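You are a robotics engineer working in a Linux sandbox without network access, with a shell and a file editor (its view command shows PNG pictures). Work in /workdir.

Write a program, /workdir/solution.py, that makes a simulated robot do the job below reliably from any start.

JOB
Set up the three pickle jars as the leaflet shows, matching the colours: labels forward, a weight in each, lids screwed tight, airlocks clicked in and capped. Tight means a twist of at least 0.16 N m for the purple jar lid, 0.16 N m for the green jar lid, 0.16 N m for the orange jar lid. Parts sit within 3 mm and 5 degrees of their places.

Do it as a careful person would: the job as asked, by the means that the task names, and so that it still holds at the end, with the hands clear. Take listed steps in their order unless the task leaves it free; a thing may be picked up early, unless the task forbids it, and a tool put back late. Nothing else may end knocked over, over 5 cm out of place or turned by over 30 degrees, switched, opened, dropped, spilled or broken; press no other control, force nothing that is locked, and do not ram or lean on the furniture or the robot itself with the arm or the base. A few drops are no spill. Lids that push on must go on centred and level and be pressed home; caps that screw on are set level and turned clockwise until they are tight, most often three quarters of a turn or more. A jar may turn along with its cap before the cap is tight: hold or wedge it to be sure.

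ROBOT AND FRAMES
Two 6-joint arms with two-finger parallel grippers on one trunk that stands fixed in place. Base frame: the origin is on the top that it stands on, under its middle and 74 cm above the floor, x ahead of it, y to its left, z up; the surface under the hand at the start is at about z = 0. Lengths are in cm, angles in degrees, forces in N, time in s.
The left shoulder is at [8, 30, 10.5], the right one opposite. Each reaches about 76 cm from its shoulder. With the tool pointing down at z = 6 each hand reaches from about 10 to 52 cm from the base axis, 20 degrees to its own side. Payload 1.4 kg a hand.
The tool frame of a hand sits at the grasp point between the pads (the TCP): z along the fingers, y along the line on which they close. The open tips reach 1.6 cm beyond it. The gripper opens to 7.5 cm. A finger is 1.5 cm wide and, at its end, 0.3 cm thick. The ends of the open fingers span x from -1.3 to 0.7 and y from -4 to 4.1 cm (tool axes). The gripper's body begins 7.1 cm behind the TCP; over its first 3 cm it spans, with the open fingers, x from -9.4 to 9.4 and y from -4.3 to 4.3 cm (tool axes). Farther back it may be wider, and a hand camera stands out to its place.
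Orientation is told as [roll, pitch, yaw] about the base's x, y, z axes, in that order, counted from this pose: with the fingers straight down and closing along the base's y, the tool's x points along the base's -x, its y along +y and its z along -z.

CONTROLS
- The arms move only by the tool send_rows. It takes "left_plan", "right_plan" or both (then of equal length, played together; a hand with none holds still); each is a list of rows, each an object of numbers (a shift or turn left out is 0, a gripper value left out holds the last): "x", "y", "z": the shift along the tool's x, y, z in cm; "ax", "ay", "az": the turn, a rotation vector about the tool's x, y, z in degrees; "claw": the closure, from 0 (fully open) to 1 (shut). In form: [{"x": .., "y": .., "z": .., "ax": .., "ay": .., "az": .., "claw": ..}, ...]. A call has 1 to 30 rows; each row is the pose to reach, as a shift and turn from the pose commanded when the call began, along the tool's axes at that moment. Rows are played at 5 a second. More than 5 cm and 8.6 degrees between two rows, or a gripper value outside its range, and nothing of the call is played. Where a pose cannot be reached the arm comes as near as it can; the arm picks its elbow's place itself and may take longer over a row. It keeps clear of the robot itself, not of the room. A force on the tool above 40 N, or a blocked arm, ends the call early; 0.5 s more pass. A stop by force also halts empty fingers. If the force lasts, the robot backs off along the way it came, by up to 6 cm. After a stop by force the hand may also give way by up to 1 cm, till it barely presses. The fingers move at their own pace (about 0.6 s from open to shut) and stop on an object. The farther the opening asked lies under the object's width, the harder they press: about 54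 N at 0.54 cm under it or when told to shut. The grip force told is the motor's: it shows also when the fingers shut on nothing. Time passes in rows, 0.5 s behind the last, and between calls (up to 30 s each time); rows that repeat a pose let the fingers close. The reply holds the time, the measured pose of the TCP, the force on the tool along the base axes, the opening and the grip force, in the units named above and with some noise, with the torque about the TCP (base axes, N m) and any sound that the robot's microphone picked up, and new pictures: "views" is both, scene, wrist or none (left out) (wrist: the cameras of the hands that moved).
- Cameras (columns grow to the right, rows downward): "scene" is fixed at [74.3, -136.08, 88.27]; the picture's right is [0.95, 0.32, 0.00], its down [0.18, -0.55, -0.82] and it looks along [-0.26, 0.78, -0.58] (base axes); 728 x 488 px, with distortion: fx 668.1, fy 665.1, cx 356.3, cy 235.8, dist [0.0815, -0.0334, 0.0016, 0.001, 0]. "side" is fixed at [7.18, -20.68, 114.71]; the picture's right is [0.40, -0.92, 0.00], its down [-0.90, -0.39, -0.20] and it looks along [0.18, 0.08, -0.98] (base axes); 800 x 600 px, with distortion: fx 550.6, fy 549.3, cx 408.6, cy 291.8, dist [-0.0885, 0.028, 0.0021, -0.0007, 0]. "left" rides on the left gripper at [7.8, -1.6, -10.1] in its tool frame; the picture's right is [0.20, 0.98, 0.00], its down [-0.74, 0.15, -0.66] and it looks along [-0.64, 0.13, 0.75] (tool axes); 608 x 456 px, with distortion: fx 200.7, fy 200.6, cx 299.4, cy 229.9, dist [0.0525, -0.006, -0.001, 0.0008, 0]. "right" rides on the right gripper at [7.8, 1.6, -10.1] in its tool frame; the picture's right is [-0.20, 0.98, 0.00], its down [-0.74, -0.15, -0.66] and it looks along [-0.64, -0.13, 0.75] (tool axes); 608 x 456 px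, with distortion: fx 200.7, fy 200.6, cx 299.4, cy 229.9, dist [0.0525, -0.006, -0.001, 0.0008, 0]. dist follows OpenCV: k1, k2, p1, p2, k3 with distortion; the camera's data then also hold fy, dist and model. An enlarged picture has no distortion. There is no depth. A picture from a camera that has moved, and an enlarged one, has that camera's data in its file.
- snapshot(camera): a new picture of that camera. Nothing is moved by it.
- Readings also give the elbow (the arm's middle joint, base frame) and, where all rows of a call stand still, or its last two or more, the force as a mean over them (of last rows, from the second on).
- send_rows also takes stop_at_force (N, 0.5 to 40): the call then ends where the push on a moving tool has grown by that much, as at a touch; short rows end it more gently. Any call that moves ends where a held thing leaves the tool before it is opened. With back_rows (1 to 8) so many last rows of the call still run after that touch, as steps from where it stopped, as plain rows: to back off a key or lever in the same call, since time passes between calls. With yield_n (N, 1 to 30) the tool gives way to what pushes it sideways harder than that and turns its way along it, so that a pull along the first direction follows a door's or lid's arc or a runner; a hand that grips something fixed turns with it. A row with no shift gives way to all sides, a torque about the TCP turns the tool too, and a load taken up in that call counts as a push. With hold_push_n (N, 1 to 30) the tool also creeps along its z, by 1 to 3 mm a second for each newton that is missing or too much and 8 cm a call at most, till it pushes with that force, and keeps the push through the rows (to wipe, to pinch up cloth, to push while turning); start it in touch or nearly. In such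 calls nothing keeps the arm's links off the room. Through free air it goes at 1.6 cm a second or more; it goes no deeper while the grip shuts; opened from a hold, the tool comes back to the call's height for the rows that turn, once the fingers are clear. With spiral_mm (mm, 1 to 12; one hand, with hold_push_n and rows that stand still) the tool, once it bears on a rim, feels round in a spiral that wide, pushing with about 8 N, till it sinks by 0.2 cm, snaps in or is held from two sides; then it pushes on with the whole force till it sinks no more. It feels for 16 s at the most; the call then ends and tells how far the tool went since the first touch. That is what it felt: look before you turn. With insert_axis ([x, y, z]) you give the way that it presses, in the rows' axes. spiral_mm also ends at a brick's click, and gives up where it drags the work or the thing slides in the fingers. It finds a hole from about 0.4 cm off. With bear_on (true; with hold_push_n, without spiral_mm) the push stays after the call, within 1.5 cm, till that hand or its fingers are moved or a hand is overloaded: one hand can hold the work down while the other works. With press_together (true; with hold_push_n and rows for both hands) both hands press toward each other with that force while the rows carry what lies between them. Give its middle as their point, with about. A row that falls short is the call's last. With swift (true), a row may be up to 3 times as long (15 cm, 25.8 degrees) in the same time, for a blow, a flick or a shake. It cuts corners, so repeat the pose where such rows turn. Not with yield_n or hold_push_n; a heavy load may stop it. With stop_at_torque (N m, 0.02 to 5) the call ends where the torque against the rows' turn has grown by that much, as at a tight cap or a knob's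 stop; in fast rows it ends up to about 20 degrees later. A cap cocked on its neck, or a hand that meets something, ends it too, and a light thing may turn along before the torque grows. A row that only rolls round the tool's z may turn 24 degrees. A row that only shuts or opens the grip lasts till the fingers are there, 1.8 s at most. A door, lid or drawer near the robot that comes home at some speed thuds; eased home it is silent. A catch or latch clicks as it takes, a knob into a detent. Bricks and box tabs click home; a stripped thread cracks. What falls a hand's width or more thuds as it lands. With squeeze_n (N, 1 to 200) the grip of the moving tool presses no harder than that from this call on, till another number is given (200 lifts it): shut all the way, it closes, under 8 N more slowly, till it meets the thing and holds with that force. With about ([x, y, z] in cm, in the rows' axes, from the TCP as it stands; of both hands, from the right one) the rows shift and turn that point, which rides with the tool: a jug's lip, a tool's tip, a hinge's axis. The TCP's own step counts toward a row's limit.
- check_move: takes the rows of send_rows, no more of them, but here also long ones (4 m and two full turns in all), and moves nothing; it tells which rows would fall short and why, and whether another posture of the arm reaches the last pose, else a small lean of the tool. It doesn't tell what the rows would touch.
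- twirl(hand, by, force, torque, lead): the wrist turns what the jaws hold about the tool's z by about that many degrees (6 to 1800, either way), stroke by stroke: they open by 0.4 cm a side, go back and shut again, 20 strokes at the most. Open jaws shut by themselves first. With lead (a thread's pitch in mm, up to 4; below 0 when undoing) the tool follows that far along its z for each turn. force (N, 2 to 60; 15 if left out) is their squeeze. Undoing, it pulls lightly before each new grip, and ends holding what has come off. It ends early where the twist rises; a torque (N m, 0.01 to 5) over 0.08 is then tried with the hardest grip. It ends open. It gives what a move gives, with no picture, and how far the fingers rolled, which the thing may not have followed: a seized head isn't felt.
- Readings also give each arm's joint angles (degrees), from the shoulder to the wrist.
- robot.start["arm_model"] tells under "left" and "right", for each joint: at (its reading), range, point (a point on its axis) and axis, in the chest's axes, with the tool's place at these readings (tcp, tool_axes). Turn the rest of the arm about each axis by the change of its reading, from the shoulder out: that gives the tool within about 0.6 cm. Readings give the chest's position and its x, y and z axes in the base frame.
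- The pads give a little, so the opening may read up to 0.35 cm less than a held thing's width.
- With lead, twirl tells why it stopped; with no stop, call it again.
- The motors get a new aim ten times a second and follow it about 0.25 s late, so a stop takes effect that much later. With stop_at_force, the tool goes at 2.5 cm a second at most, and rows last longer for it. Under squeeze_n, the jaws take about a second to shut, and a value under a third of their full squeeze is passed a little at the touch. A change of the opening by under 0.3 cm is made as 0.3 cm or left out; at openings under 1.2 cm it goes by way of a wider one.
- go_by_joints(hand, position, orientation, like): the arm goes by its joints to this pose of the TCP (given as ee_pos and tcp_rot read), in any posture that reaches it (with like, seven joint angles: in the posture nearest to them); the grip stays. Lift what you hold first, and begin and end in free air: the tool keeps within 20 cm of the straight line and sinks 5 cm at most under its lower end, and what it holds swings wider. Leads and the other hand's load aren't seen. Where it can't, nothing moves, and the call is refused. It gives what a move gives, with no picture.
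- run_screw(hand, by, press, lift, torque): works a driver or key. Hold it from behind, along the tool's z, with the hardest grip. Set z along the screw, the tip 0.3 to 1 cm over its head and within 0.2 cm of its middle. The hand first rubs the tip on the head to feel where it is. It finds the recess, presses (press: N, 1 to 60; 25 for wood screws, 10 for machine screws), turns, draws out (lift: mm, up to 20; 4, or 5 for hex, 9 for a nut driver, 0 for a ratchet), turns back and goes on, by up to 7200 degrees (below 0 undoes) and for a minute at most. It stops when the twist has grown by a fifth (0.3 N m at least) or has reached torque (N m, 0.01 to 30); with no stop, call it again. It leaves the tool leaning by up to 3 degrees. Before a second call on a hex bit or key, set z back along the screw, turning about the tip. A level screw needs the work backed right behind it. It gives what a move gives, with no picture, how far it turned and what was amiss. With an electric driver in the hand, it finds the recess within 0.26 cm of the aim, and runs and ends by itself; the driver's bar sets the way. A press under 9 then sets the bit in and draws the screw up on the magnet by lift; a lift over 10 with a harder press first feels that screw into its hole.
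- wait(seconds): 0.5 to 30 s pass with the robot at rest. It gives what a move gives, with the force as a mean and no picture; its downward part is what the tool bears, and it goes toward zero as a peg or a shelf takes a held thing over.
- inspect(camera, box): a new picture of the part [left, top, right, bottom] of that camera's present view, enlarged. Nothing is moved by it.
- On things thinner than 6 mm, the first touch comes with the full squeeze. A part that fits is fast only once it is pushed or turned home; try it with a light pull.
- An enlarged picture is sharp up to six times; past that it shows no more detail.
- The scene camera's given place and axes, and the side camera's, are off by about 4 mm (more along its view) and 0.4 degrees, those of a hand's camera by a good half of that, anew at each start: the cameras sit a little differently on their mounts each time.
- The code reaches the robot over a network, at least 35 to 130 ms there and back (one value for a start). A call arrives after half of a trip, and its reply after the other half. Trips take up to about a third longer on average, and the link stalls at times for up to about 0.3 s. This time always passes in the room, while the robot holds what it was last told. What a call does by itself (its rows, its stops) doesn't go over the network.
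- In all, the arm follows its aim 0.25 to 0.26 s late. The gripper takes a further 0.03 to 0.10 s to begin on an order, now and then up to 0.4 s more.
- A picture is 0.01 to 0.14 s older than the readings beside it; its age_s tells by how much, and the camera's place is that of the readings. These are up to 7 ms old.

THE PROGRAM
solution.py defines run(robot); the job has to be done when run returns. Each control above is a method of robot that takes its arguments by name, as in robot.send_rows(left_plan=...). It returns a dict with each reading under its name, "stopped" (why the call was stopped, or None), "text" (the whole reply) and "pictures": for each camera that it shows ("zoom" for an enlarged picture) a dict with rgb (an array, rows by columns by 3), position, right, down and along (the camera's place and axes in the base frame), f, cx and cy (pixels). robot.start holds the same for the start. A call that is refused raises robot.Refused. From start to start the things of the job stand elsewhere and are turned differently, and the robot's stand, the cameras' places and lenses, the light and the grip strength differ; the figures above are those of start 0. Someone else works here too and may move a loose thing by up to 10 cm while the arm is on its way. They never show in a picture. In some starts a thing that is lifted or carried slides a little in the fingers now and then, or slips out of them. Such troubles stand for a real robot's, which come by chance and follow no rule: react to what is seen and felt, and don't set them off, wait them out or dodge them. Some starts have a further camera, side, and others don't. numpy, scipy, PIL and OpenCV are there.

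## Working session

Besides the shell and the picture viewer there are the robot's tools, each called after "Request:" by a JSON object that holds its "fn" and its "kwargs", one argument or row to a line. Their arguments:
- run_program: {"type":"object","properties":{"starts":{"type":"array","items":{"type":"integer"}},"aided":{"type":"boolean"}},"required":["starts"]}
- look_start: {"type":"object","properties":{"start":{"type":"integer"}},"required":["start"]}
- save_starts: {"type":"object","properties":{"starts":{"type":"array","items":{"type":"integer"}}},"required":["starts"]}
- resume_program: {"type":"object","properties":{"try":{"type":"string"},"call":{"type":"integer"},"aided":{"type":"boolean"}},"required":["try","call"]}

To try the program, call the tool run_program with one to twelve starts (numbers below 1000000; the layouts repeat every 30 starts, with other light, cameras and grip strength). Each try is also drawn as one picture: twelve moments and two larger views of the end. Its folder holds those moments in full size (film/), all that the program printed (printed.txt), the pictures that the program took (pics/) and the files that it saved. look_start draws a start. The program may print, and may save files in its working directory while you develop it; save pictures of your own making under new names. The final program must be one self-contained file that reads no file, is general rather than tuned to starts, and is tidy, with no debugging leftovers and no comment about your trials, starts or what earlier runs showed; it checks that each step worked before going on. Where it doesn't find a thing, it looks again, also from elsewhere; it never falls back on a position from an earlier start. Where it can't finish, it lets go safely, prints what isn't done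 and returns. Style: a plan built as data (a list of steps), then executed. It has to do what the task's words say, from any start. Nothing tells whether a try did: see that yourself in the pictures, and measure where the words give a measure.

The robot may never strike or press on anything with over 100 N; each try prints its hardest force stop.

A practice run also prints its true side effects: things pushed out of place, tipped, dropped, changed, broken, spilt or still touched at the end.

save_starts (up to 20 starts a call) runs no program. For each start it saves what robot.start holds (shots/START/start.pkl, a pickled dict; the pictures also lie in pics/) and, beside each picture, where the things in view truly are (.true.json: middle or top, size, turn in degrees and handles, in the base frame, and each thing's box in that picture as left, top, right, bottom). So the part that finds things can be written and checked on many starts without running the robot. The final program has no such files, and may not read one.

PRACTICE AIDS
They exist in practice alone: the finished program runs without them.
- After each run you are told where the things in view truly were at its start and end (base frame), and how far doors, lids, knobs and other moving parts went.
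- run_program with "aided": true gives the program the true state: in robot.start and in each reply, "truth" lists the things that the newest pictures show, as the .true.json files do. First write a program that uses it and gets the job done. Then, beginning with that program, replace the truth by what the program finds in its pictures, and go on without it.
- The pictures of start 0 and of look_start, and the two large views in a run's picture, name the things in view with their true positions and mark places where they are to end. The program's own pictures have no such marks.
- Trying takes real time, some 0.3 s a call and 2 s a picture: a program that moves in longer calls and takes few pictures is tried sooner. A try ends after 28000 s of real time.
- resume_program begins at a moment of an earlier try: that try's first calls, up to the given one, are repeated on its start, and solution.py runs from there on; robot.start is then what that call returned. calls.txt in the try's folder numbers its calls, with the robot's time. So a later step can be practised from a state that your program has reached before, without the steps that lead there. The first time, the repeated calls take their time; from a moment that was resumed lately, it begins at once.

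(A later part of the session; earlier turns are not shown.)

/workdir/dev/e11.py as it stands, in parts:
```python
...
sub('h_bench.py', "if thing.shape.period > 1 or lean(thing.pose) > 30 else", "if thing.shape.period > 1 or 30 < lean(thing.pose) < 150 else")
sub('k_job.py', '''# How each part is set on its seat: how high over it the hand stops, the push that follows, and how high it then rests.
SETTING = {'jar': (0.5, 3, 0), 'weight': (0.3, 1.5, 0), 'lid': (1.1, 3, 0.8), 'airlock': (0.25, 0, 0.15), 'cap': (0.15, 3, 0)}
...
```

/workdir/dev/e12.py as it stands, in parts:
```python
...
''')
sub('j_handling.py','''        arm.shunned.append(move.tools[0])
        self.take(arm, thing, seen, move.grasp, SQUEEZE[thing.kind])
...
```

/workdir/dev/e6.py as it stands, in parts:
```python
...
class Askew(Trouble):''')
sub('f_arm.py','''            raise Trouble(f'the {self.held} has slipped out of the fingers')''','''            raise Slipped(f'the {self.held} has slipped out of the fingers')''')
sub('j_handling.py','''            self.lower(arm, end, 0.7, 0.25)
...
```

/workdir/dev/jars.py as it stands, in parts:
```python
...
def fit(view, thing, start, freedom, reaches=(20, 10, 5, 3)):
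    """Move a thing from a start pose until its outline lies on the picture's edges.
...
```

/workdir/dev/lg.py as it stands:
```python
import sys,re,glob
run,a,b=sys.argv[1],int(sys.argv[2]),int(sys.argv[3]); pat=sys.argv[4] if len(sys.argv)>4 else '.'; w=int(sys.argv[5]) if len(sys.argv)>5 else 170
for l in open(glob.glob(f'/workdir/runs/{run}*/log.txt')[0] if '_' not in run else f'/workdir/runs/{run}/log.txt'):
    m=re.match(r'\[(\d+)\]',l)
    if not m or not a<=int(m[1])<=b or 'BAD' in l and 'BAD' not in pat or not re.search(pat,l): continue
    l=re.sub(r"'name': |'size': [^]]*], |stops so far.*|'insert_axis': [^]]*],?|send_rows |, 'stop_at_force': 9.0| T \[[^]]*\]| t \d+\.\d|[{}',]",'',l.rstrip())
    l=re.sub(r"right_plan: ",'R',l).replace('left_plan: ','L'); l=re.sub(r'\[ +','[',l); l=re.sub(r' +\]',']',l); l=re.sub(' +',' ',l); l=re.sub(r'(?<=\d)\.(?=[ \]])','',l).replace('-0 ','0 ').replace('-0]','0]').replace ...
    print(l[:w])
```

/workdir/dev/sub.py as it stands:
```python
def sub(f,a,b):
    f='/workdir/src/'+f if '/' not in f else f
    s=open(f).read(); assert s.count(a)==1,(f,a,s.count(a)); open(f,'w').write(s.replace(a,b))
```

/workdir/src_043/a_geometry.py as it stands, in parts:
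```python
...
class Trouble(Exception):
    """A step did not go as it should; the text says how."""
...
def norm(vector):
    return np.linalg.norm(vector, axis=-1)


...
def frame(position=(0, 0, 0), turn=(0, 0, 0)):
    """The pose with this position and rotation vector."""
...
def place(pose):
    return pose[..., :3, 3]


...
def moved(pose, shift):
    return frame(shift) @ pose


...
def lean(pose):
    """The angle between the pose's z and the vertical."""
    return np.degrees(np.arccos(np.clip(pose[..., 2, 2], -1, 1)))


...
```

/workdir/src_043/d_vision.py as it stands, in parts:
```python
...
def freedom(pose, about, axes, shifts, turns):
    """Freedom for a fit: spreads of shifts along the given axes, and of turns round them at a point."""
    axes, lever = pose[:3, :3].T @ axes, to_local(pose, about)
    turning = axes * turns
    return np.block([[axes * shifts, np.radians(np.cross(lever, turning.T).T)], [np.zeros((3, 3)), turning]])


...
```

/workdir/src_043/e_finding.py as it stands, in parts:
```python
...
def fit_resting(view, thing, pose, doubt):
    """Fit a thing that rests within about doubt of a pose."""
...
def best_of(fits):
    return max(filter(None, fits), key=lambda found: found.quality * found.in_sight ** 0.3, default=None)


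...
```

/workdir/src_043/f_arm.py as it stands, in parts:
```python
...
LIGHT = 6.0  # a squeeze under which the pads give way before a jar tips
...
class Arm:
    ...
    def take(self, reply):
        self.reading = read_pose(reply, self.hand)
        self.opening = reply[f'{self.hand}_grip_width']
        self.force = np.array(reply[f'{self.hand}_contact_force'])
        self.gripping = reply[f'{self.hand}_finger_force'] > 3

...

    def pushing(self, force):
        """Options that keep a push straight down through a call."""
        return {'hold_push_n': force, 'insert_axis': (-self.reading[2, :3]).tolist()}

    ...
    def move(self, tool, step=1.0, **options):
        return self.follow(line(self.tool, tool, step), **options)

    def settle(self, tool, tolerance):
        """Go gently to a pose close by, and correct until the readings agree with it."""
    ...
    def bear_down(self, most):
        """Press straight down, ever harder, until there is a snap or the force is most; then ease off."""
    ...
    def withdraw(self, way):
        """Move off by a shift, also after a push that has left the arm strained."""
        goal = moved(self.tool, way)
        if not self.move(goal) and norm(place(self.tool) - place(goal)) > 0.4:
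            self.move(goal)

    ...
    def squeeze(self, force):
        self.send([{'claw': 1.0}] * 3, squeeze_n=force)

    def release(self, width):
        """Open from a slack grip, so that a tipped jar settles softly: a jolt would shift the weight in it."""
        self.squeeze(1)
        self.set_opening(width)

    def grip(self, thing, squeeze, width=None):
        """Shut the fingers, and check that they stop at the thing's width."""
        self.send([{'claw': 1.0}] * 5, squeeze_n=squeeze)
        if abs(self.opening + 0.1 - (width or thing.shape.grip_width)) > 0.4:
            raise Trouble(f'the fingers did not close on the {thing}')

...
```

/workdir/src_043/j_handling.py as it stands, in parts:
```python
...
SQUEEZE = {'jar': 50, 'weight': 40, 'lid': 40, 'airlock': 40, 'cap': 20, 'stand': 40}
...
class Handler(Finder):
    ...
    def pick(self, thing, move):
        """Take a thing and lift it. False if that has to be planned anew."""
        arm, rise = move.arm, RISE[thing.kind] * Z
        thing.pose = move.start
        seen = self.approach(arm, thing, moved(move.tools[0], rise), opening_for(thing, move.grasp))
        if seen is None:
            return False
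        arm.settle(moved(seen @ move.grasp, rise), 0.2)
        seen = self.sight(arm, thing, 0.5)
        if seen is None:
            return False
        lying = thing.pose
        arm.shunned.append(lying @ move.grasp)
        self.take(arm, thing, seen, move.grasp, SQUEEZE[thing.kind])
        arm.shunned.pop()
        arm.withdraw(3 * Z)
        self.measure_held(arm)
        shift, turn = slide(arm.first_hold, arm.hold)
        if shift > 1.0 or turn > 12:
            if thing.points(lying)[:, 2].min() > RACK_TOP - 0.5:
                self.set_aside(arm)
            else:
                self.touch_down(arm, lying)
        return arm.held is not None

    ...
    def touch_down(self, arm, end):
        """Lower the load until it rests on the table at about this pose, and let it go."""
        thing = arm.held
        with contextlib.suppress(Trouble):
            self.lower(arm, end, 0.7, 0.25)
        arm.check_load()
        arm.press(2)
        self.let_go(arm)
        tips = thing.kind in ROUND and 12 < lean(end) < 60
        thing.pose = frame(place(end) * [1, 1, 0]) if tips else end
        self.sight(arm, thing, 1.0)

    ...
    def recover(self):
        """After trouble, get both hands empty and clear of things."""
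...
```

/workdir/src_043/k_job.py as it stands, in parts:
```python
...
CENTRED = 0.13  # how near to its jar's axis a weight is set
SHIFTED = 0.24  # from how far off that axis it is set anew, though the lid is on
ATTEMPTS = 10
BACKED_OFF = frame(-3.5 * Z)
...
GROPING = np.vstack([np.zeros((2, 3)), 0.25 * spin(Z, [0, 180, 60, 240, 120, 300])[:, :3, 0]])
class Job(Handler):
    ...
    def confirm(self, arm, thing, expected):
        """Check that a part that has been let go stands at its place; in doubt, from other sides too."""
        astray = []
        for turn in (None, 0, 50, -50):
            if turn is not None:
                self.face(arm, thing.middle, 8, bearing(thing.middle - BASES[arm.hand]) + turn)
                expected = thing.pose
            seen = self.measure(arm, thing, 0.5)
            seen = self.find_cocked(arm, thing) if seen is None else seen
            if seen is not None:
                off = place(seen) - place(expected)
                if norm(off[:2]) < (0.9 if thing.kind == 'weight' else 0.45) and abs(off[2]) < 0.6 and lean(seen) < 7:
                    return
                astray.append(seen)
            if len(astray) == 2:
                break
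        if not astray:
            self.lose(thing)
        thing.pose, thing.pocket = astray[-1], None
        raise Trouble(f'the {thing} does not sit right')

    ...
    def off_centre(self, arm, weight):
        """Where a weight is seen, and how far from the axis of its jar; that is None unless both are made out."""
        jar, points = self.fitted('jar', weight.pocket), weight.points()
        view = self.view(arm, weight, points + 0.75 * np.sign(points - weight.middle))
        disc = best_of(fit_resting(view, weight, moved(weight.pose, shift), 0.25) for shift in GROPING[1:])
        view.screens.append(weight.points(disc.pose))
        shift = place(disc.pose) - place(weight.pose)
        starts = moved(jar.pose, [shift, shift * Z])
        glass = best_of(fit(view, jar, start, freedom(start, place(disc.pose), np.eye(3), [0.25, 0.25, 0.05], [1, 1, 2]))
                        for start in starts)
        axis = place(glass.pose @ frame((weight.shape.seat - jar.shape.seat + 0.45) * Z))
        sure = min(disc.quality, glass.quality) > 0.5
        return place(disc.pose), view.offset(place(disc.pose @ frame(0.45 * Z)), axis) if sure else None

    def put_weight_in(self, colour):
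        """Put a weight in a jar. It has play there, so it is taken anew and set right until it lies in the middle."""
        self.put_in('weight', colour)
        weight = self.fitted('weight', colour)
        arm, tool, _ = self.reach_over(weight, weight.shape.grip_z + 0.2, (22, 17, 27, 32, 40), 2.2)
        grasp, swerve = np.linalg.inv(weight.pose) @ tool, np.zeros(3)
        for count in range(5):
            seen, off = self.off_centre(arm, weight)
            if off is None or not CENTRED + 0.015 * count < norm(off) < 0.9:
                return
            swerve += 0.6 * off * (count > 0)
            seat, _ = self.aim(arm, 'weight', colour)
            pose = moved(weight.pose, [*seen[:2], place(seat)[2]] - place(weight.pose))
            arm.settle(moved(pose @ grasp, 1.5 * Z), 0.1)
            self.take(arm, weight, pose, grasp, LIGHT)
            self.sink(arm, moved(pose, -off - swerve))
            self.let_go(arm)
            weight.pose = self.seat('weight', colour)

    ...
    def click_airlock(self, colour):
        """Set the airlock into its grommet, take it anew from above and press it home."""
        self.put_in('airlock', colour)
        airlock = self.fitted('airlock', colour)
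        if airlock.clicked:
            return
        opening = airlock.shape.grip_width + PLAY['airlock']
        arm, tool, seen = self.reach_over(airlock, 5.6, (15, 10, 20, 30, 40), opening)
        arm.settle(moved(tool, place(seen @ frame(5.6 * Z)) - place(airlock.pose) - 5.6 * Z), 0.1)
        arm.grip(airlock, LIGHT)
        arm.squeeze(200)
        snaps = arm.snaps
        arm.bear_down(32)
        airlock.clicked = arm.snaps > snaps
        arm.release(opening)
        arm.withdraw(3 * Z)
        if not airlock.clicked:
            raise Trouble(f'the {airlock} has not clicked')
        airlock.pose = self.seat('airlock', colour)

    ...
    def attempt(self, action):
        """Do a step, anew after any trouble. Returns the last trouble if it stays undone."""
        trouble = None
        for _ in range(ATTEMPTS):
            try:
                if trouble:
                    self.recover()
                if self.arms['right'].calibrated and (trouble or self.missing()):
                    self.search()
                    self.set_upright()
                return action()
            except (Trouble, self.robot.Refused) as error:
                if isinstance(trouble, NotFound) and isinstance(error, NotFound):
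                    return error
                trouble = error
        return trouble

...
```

```bash
cd /workdir/dev; cat wdrift.py; python wdrift.py '043_' 2>&1 | cut -c1-260 | head -60
```

```text
import re,glob,sys,numpy as np,collections
stat=collections.defaultdict(list)
for f in sorted(glob.glob('/workdir/runs/04[013]_*/log.txt')):
    step=None; steps=[]; ev=[]
    for l in open(f):
        m=re.match(r'\[(\d+)\] == (put_in (?:lid|cap)|turn_lid|click_airlock) (\w+)',l)
        if m: steps.append((int(m[1]),m[2],m[3]))
        m=re.match(r'\[(\d+)\]\s+~ pickle weight (\[.*?\]) -> (\[.*?\])',l)
        if m:
            a,b=np.array(eval(m[2])),np.array(eval(m[3]))
            if a[2]==b[2]==8.4 and steps and np.linalg.norm(a-b)>0.15: print(f.split('/')[3],m[1],steps[-2:],(b-a).round(1))
040_start68 673 [(604, 'put_in lid', 'purple')] [-0.4  0.3  0. ]
040_start68 908 [(604, 'put_in lid', 'purple'), (875, 'put_in lid', 'purple')] [ 0.7 -0.2  0. ]
040_start68 1238 [(1086, 'turn_lid', 'orange'), (1146, 'turn_lid', 'purple')] [-0.2 -0.2  0. ]
041_start62 526 [(461, 'put_in lid', 'orange')] [0.  0.2 0. ]
041_start74 493 [(408, 'put_in lid', 'purple'), (439, 'turn_lid', 'purple')] [0.2 0.1 0. ]
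041_start74 532 [(439, 'turn_lid', 'purple'), (494, 'put_in lid', 'green')] [ 0.  -0.4  0. ]
041_start74 775 [(619, 'turn_lid', 'orange'), (688, 'turn_lid', 'green')] [0.1 0.4 0. ]
041_start74 788 [(619, 'turn_lid', 'orange'), (688, 'turn_lid', 'green')] [-0.2 -0.1  0. ]
041_start80 733 [(638, 'put_in lid', 'green'), (675, 'turn_lid', 'green')] [0.  0.2 0. ]
043_start109 663 [(576, 'turn_lid', 'orange'), (632, 'put_in lid', 'purple')] [0.  0.2 0. ]
043_start71 1200 [(1141, 'click_airlock', 'green'), (1199, 'click_airlock', 'orange')] [ 0.2 -0.1  0. ]
043_start91 500 [(406, 'put_in lid', 'orange'), (439, 'turn_lid', 'orange')] [0.2 0.  0. ]
043_start93 877 [(784, 'put_in lid', 'purple'), (822, 'turn_lid', 'purple')] [0.  0.2 0. ]
```

```bash
cd /workdir/dev; python lg.py 043_start71 1141 1201 '' 215 | tail -50; grep UNDER ../runs/043_start71/log.txt
```

```text
[1159] R5 pos [44.24 -2.7 16.41] F [-2.5 -1.5 -1.1] w 2.9 35.1
[1160] R1 pos [44.19 -2.56 16.45] F [-0.4 -0.4 1.1] w 2.9 35.6
[1161] R1 pos [44.21 -2.53 16.2] F [0.8 1.1 1.0] w 2.9 34.6
[1162] held green airlock ok q 0.49 vis 0.72 moved [0.1 0 0 0 0.1 0] at [45.18 -1.79 14.91] lean 0.2 err [0.38 0.31 -0.19] tilt 0 yaw -153.0 -12 right
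[1163] sight_rack rack NO q 0.81 vis 0.11 moved [0 0 -0.1 -0.1 -0.3 0.1] at [45.01 -1.87 1.1] lean 0.3 right
[1164] m green lid ok q 0.67 vis 1.00 moved [-0.4 -0.2 -0.2 0.4 -0.7 0] at [45.34 -1.74 9.8] lean 0.8 err [0.34 0.26 -0.2] tilt 0 yaw 48.0 179 right
[1165] R1 pos [44.24 -2.52 16.16] F [-1.1 -2.2 0.5] w 2.9 35.1
[1166] held green airlock ok q 0.49 vis 0.74 moved [0 0 0 -0.2 -0.3 0] at [45.25 -1.77 14.89] lean 0.3 err [0.45 0.23 -0.21] tilt 0 yaw -153.0 26 right
[1167] R1 pos [44.37 -2.55 16.2] F [-0.1 -0.6 0.7] w 2.9 35.5
[1168] R1 pos [44.37 -2.52 16.01] F [-0.2 0.7 1.6] w 2.9 34.9
[1169] R1 pos [44.24 -2.45 15.92] F [0.5 0.1 0.7] w 2.9 36.0
[1170] R2 pos [44.37 -2.52 15.23] F [-0.3 -0.6 0.7] w 2.9 35.5
[1171] R1 pos [44.42 -2.53 15.11] F [0.8 0.7 0.6] w 2.9 35.8
[1171] SINK green airlock True [0.14 -0.03 0.25]
[1172] R3 squeeze_n: 1 pos [44.4 -2.46 15.03] F [-0.06 -0.18 0.84] w 2.96 6.1
[1173] R2 pos [44.33 -2.39 15.03] F [-0.82 -0.61 0.01] w 4.55 0.2
[1174] R5 pos [44.38 -2.38 19.36] F [0.4 0.8 -1.2] w 4.55 0.2
[1175] ~ green airlock [44.8 -2.0 15.1] -> [45.0 -2.0 13.8] yaw -153.0 -153.0 tilt 0
[1175] m green airlock ok q 0.53 vis 1.00 moved [-0.2 -0.2 -0.1 0.8 -0.6 3.7] at [45.28 -1.69 13.68] lean 1.0 err [0.28 0.31 -0.12] tilt 0 yaw -153.0 53 right
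[1176] R21 pos [42.62 -3.3 20.05] F [3.6 1.2 1.6] w 4.55 0.1
[1177] m green airlock ok q 0.53 vis 1.00 moved [-0.1 0.1 0 -0.1 0.5 1] at [45.13 -1.99 13.78] lean 0.5 err [0.13 0.01 -0.02] tilt 0 yaw -153.0 -170 right
[1178] R7 pos [44.24 -2.31 17.19] F [1.1 1.4 0.8] w 4.55 0.1
[1179] R1 pos [44.38 -2.23 17.28] F [-2.6 -2.4 -1.1] w 4.55 0.1
[1180] R1 pos [44.28 -2.36 16.82] F [2.3 2.4 1.3] w 4.55 0.0
[1181] R1 pos [44.29 -2.36 16.81] F [0.0 -0.5 -1.3] w 4.55 0.0
[1182] R1 pos [44.28 -2.32 16.98] F [1.4 0.6 1.1] w 4.55 0.0
[1183] R5 squeeze_n: 6.0 pos [44.35 -2.35 17.1] F [-0.76 -0.71 -0.22] w 2.96 6.3
[1184] R3 squeeze_n: 200 pos [44.36 -2.36 17.1] F [-0.05 -0.64 0.2] w 2.93 57.1
[1185] R3 pos [44.29 -2.39 16.93] F [-1.6 -1.25 0.18] w 2.93 56.3
[1186] R3 pos [44.31 -2.48 16.86] F [2.73 1.48 6.52] w 2.93 56.5
[1187] R3 pos [44.26 -2.47 16.81] F [-1.04 -1.2 3.05] w 2.93 56.3
[1188] R3 pos [44.15 -2.45 16.73] F [0.43 0.41 6.98] w 2.93 56.5
[1189] R3 pos [44.19 -2.62 16.61] F [1.43 1.1 11.12] w 2.93 56.4
[1190] R3 pos [44.11 -2.57 16.58] F [0.93 0.42 11.16] w 2.93 56.0
[1191] R3 pos [44.07 -2.58 16.48] F [1.52 0.82 14.46] w 2.93 55.8
[1192] R3 pos [44.14 -2.71 16.44] F [1.02 0.6 15.16] w 2.9 56.0
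[1193] R3 pos [43.97 -2.67 16.29] F [2.92 1.51 17.35] w 2.9 55.7
[1194] R3 pos [44.02 -2.76 16.18] F [1.86 1.41 17.75] w 2.9 55.6
[1195] R3 pos [43.96 -2.79 16.09] F [3.66 2.48 20.67] w 2.9 55.1 heard: snap
[1196] R23 pos [44.21 -2.48 16.88] F [-1.9 -1.7 -0.3] w 2.9 54.2
[1197] R3 squeeze_n: 1 pos [44.22 -2.4 16.88] F [-0.17 -0.31 0.33] w 2.93 5.7
[1198] R2 pos [44.22 -2.42 16.89] F [2.75 1.53 0.91] w 4.55 0.1
[1199] R3 pos [44.33 -2.39 20.18] F [-2.5 -2.4 -2.7] w 4.55 0.1
[1199] CHECKPOINT 16_1199
[1199] cpu 380
[1199] == click_airlock orange
[1199] == put_in airlock orange
[1200] ~ pickle weight [45.0 -2.2 8.4] -> [45.2 -2.3 8.4] yaw -158.0 -158.0 tilt 0
[1200] ~ green airlock [45.0 -2.0 13.8] -> [45.0 -2.0 13.7] yaw -153.0 -154.0 tilt 0
[1201] == pick orange airlock@[25.97 17.21 1.5] Move(left cost 3.2 final to [35.04 -1.78 11.7] tilts [20.93 68])
[1071] UNDER purple 0.17 views 2 true [0.  0.2]
[1084] UNDER green 0.22 views 5 true [ 0.  -0.2]
[1088] UNDER orange 0.14 views 2 true [-0.1 -0.1]
```

```bash
cd /workdir/dev; cat > e15.py <<'E'
from sub import sub
sub('k_job.py', "SHIFTED = 0.24 ", "SHIFTED = 0.2 ")
sub('k_job.py', "ATTEMPTS = 10", "ATTEMPTS = 15")
sub('k_job.py', """        disc = best_of(fit_resting(view, weight, moved(weight.pose, shift), 0.25) for shift in GROPING[1:])
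""", """        disc = best_of(fit(view, weight, start, freedom(start, place(start), np.eye(3), [0.25, 0.25, 0.1], [0.5] * 3),
                           (20, 10, 6, 4, 3)) for start in moved(weight.pose, GROPING[1:]))
""")
sub('k_job.py', """                if norm(off[:2]) < (0.9 if thing.kind == 'weight' else 0.45) and abs(off[2]) < 0.6 and lean(seen) < 7:
""", """                level = lean(seen) < (4 if thing.kind in ('jar', 'cap') else 7)
                if norm(off[:2]) < (0.9 if thing.kind == 'weight' else 0.45) and abs(off[2]) < 0.6 and level:
""")
sub('k_job.py', """            arm.settle(moved(pose @ grasp, 1.5 * Z), 0.1)
            self.take(arm, weight, pose, grasp, LIGHT)
""", """            with arm.trying(tool):
                arm.settle(moved(pose @ grasp, 1.5 * Z), 0.1)
                self.take(arm, weight, pose, grasp, LIGHT)
""")
sub('k_job.py', """        arm.settle(moved(tool, place(seen @ frame(5.6 * Z)) - place(airlock.pose) - 5.6 * Z), 0.1)
        arm.grip(airlock, LIGHT)
        arm.squeeze(200)
        snaps = arm.snaps
        arm.bear_down(32)
        airlock.clicked = arm.snaps > snaps
        arm.release(opening)
        arm.withdraw(3 * Z)
        if not airlock.clicked:
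            raise Trouble(f'the {airlock} has not clicked')
""", """        with arm.trying(tool):
            arm.settle(moved(tool, place(seen @ frame(5.6 * Z)) - place(airlock.pose) - 5.6 * Z), 0.1)
            arm.grip(airlock, LIGHT)
            arm.squeeze(200)
            snaps = arm.snaps
            arm.bear_down(32)
            airlock.clicked = arm.snaps > snaps
            arm.release(opening)
            arm.withdraw(3 * Z)
            if not airlock.clicked:
                raise Trouble(f'the {airlock} has not clicked')
""")
sub('j_handling.py', """        arm.settle(moved(seen @ move.grasp, rise), 0.2)
""", """        with contextlib.suppress(Trouble):
            arm.settle(moved(seen @ move.grasp, rise), 0.2)
""")
sub('j_handling.py', """        arm.shunned.append(lying @ move.grasp)
        self.take(arm, thing, seen, move.grasp, SQUEEZE[thing.kind])
        arm.shunned.pop()
""", """        with arm.trying(lying @ move.grasp):
            self.take(arm, thing, seen, move.grasp, SQUEEZE[thing.kind])
""")
sub('f_arm.py', """    def pushing(self, force):
""", """    @contextlib.contextmanager
    def trying(self, tool):
        \"\"\"Shun a tool pose from now on, if what is done there ends in trouble.\"\"\"
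        try:
            yield
        except Trouble:
            self.shunned.append(tool)
            raise

    def pushing(self, force):
""")
sub('k_job.py', """                if trouble:
                    self.recover()
""", """                if trouble:
                    print(f'Trying anew, because {trouble}.')
                    self.recover()
""")
E
python e15.py; bash build.sh; cat ../src/a_geometry.py ../src/b_robot.py
```

```text
"""Set up three pickle jars in their rack: jars, weights, lids, airlocks, caps.

Lengths are in cm and angles in degrees. A pose is a 4 x 4 matrix in the base
frame; most functions also take stacks of poses.
"""
import collections
import contextlib
import functools
import itertools
import math
from dataclasses import dataclass, field

import cv2
import numpy as np
from scipy.spatial import ConvexHull
from scipy.spatial.transform import Rotation

X, Y, Z = np.eye(3)


class Trouble(Exception):
    """A step did not go as it should; the text says how."""


class NotFound(Trouble):
    """A whole search has not turned up all the parts."""


class Slipped(Trouble):
    """The fingers have lost their load."""


class Askew(Trouble):
    """The arm cannot make up for the way its load sits in the fingers."""


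# ---------------------------------------------------------------- geometry

def norm(vector):
    return np.linalg.norm(vector, axis=-1)


def unit(vector):
    return vector / np.maximum(norm(vector), 1e-9)[..., None]


def ramp(value, zero, one):
    return np.clip((value - zero) / (one - zero), 0, 1)


def grid(*axes):
    """All combinations of the axes' values, one to a row."""
    return np.stack(np.meshgrid(*axes, indexing='ij'), -1).reshape(-1, len(axes)).astype(float)


def frame(position=(0, 0, 0), turn=(0, 0, 0)):
    """The pose with this position and rotation vector."""
    position, turn = np.broadcast_arrays(np.asarray(position, float), np.asarray(turn, float))
    pose = np.zeros(turn.shape[:-1] + (4, 4))
    matrix = Rotation.from_rotvec(np.radians(turn).reshape(-1, 3)).as_matrix()
    pose[..., :3, :3] = matrix.reshape(turn.shape + (3,))
    pose[..., :3, 3] = position
    pose[..., 3, 3] = 1
    return pose


def spin(axis, angle):
    return frame(turn=np.multiply.outer(angle, axis))


def place(pose):
    return pose[..., :3, 3]


def turn_of(pose):
    turn = Rotation.from_matrix(pose[..., :3, :3].reshape(-1, 3, 3)).as_rotvec(degrees=True)
    return turn.reshape(pose.shape[:-2] + (3,))


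def between(start, end):
    """Shift and turn from one pose to another, in the first one's axes."""
    step = np.linalg.inv(start) @ end
    return np.concatenate([place(step), turn_of(step)], -1)


def apply(pose, points):
    return points @ np.swapaxes(pose[..., :3, :3], -1, -2) + place(pose)[..., None, :]


def to_local(pose, points):
    return (points - place(pose)) @ pose[:3, :3]


def moved(pose, shift):
    return frame(shift) @ pose


def turned(pose, turn, about):
    """The pose turned by a rotation vector of the base frame about a point."""
    return frame(about, turn) @ frame(-np.asarray(about)) @ pose


def swung(pose, angles):
    """The pose turned about the vertical through its origin."""
    return turned(pose, np.multiply.outer(angles, Z), place(pose))


def lean(pose):
    """The angle between the pose's z and the vertical."""
    return np.degrees(np.arccos(np.clip(pose[..., 2, 2], -1, 1)))


def righting(pose):
    """The smallest turn that makes the pose's z vertical."""
    return unit(np.cross(pose[..., :3, 2], Z)) * lean(pose)[..., None]


def bearing(vector):
    return np.degrees(np.arctan2(vector[..., 1], vector[..., 0]))


def wrapped(angle):
    return (angle + 180) % 360 - 180


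def line(start, end, step=1.5, turn_step=5):
    """Poses along the straight way from start (left out) to end."""
    way = between(start, end)
    count = max(1, math.ceil(max(norm(way[:3]) / step, norm(way[3:]) / turn_step)))
    part = np.arange(1, count + 1)[:, None] / count
    return start @ frame(part * way[:3], part * way[3:])


@dataclass
class Solid:
    """An obstacle: a box whose edges along z are rounded, at most to a cylinder."""
    pose: np.ndarray
    half: np.ndarray
    rounding: float = 0.0

    def at(self, pose):
        return Solid(pose @ self.pose, self.half, self.rounding)

    def distance(self, points):
        out = np.abs(to_local(self.pose, points)) - self.half
        side = norm(np.maximum(out[..., :2] + self.rounding, 0)) - self.rounding
        return np.hypot(np.maximum(side, 0), np.maximum(out[..., 2], 0))

    def points(self):
        """Points all over its walls."""
        around = np.linspace(0, 2 * np.pi, 16, endpoint=False) + np.pi / 16
        ways = np.c_[np.cos(around), np.sin(around)]
        rim = np.sign(ways) * (self.half[:2] - self.rounding) + self.rounding * ways
        levels = np.linspace(-self.half[2], self.half[2], 2 + int(self.half[2]))
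        return apply(self.pose, np.vstack([np.c_[rim, np.full(16, z)] for z in levels]))


def block(half_x, half_y, low, high, rounding=0.0):
    return Solid(frame([0, 0, (low + high) / 2]), np.array([half_x, half_y, (high - low) / 2]), rounding)


def drum(radius, low, high):
    return block(radius, radius, low, high, radius)


def clearance(balls, solids, enough=4.0):
    """The least gap between each set of balls (x, y, z, radius) and the solids."""
    flat = balls.reshape(-1, 4)
    gap = np.full(len(flat), float(enough))
    low, high = (flat[:, :3] - flat[:, 3:]).T.copy(), (flat[:, :3] + flat[:, 3:]).T.copy()
    for solid in solids:
        middle, size = place(solid.pose), np.abs(solid.pose[:3, :3]) @ solid.half + enough
        near = np.flatnonzero((low[0] < middle[0] + size[0]) & (high[0] > middle[0] - size[0])
                              & (low[1] < middle[1] + size[1]) & (high[1] > middle[1] - size[1])
                              & (low[2] < middle[2] + size[2]))
        if len(near):
            gap[near] = np.minimum(gap[near], solid.distance(flat[near, :3]) - flat[near, 3])
    return gap.reshape(balls.shape[:-1]).min(-1)


# ---------------------------------------------------------------- the robot's build

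SHOULDER, UPPER_ARM, FOREARM, WRIST, HAND, TCP_OFFSET, ELBOW_BEND = 2.0, 26.4, 25.22, 7.4, 16.62, 4.4, 13.78
BASES = {'left': np.array([6, 30, 10.5]), 'right': np.array([6, -30, 10.5])}
JOINT_LOW = np.array([-148, -40, ELBOW_BEND + 15, -88, -80, -118])  # a straighter elbow makes the arm sway
JOINT_HIGH = np.array([148, 118, 175, 88, 80, 118])
JOINT_GIVE = np.array([0.15, 0.15, 0.2, 4.8, 4.4, 4.4])  # degrees per N m
FULLY_OPEN = 7.5
FINGERS_DOWN = spin(Y, 180)

# Balls (x, y, z, radius) that cover upper arm, forearm and wrist, each in its link's frame.
LINK_BALLS = [np.array([(0, 0, z, 4.5) for z in (16, 21)] + [(0, 0, UPPER_ARM, 5.5)]),
              np.array([(0, 0, z, 3.8) for z in (6, 11, 16, 21, FOREARM)]),
              np.array([(-4, 0, 3, 3.6), (-6, 0, WRIST, 3.7), (-2, 0, WRIST, 3.6)])]
# The same for the gripper's motor, rails, camera stalk and camera, in the tool frame.
BODY_BALLS = np.array([(-4.4, 0, z, 3.2) for z in (-11, -14, -17)] + [(-8.4, 0, -10.3, 2.0)]
                      + [(x, y, -8.2, 1.1) for x in (-8.9, -6, -3.2, -0.4) for y in (-3.5, -1.2, 1.2, 3.5)]
                      + [(x, 0, -12, 1.0) for x in (0, 2, 4, 6)])
CAMERA_BALLS = {'left': (8.6, -1.7, -11, 1.7), 'right': (8.6, 1.7, -11, 1.7)}
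# Cuts through a finger: z, the x of its sloped edge, its thickness. Its straight edge is at x = 0.7.
FINGER_CUTS = np.array([(1.6, -0.75, 0.3), (0.6, -1.7, 0.4), (-0.4, -2.6, 0.55), (-1.4, -3.5, 0.65),
                        (-2.6, -4.6, 1.1), (-3.8, -5.7, 1.6), (-4.8, -7.8, 2.0), (-5.9, -9.8, 2.4),
                        (-7.2, -9.8, 2.4)])


def facing(azimuth, tilt, roll=0):
    """The tool's orientation with level pads and the fingers tilted from straight down toward an azimuth."""
    return spin(Z, azimuth) @ spin(-Y, tilt) @ FINGERS_DOWN @ spin(Z, roll)


def links(hand, joints):
    """The poses of upper arm, forearm, wrist and tool."""
    q = np.moveaxis(joints, -1, 0)[..., None]
    upper = frame(BASES[hand], q[0] * Z) @ frame(SHOULDER * X, q[1] * Y)
    fore = upper @ frame(UPPER_ARM * Z, (q[2] - ELBOW_BEND) * Y)
    wrist = fore @ frame(FOREARM * Z, (q[3] + ELBOW_BEND) * Y)
    tool = wrist @ frame(WRIST * Z, q[4] * X) @ spin(Z, q[5][..., 0]) @ frame([TCP_OFFSET, 0, HAND])
    return upper, fore, wrist, tool


def forward(hand, joints):
    return links(hand, joints)[-1]


def backward(hand, tool, straightest=ELBOW_BEND):
    """The joint angles for a tool pose; a pose that is too far is drawn in toward the shoulder."""
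    centre = place(tool) - tool[..., :3, :3] @ [TCP_OFFSET, 0, HAND] - BASES[hand]
    heading = bearing(centre)
    axes = spin(-Z, heading) @ tool
    side = np.arcsin(np.clip(-axes[..., 1, 2], -1, 1))
    pitch = np.arctan2(axes[..., 0, 2], axes[..., 2, 2]) % (2 * np.pi)
    roll = np.arctan2(axes[..., 1, 0], axes[..., 1, 1])
    out = norm(centre[..., :2]) - SHOULDER - WRIST * np.sin(pitch)
    up = centre[..., 2] - WRIST * np.cos(pitch)
    stretch = (out ** 2 + up ** 2 - UPPER_ARM ** 2 - FOREARM ** 2) / (2 * UPPER_ARM * FOREARM)
    bend = np.arccos(np.clip(stretch, -1, math.cos(math.radians(straightest - ELBOW_BEND))))
    shoulder = np.arctan2(out, up) - np.arctan2(FOREARM * np.sin(bend), UPPER_ARM + FOREARM * np.cos(bend))
    joints = np.degrees(np.stack([np.radians(heading), shoulder, bend, pitch - shoulder - bend, side, roll], -1))
    return joints + [0, 0, ELBOW_BEND, -ELBOW_BEND, 0, 0]


def strained(hand, joints, force):
    """The pose to command so that the soft joints stay where they are while the fingertips exert a force."""
    tips = place(forward(hand, joints + np.vstack([np.zeros(6), 1e-3 * np.eye(6)])) @ frame(Z))
    levers = (tips[1:] - tips[0]) / math.radians(1e-3) / 100
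    return forward(hand, joints + JOINT_GIVE * (levers @ force))


def finger_points(opening):
    """Points on the two fingers, in the tool frame."""
    one = np.array([(x, opening / 2 + y, z) for z, edge, thick in FINGER_CUTS
                    for x, y in ((0.7, 0), (0.7, thick), (edge, 0), (edge, thick), (edge / 2, thick))])
    return one, one * [1, -1, 1]


def hand_balls(hand, opening):
    fingers = np.vstack(finger_points(opening))
    return np.vstack([np.c_[fingers, np.zeros(len(fingers))], BODY_BALLS, CAMERA_BALLS[hand]])


def carried(pose, balls):
    points = apply(pose, balls[:, :3])
    return np.concatenate([points, np.broadcast_to(balls[:, 3:], points.shape[:-1] + (1,))], -1)


def arm_balls(hand, joints):
    return np.concatenate([carried(*pair) for pair in zip(links(hand, joints), LINK_BALLS)], -2)


# The mast, which leans back, and the arms' pedestals with their plates.
ROBOT_SOLIDS = [drum(4.8, 0, 6), drum(3.2, 0, 90), drum(2.2, 0, 62).at(frame(6 * Z, -18 * Y))] + [
    solid.at(frame(base * [1, 1, 0])) for base in BASES.values() for solid in (drum(5.2, 0, 14), block(3.8, 10.2, 0, 1.2))]


def joint_errors(joints, errors):
    """How far the joints truly stand from their readings: an offset each, and a sag under the arm's weight."""
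    q = np.radians(np.moveaxis(joints, -1, 0))
    pitch = q[1] + q[2] + q[3]
    hand = np.sin(pitch) * (0.6 + 0.4 * np.cos(q[4]))
    elbow = np.sin(q[1] + q[2] - math.radians(ELBOW_BEND)) + 0.3 * hand
    none = np.zeros_like(pitch)
    loads = np.stack([none, np.sin(q[1]) + 0.6 * elbow - 1, elbow - 1, hand, np.cos(pitch) * np.sin(q[4]),
                      np.sin(pitch) * np.sin(q[5])], -1)
    return errors[..., :6] + errors[..., 6:12] * loads


# The spread of these errors, and of the shift and turn of the hand's camera on its mount.
ERROR_SPREAD = [0.7, 0.7, 0.9, 2.8, 2.8, 2.8] + [0.01, 0.5, 0.8, 1.2, 0.8, 0.6] + [0.28] * 3 + [0.25] * 3
```

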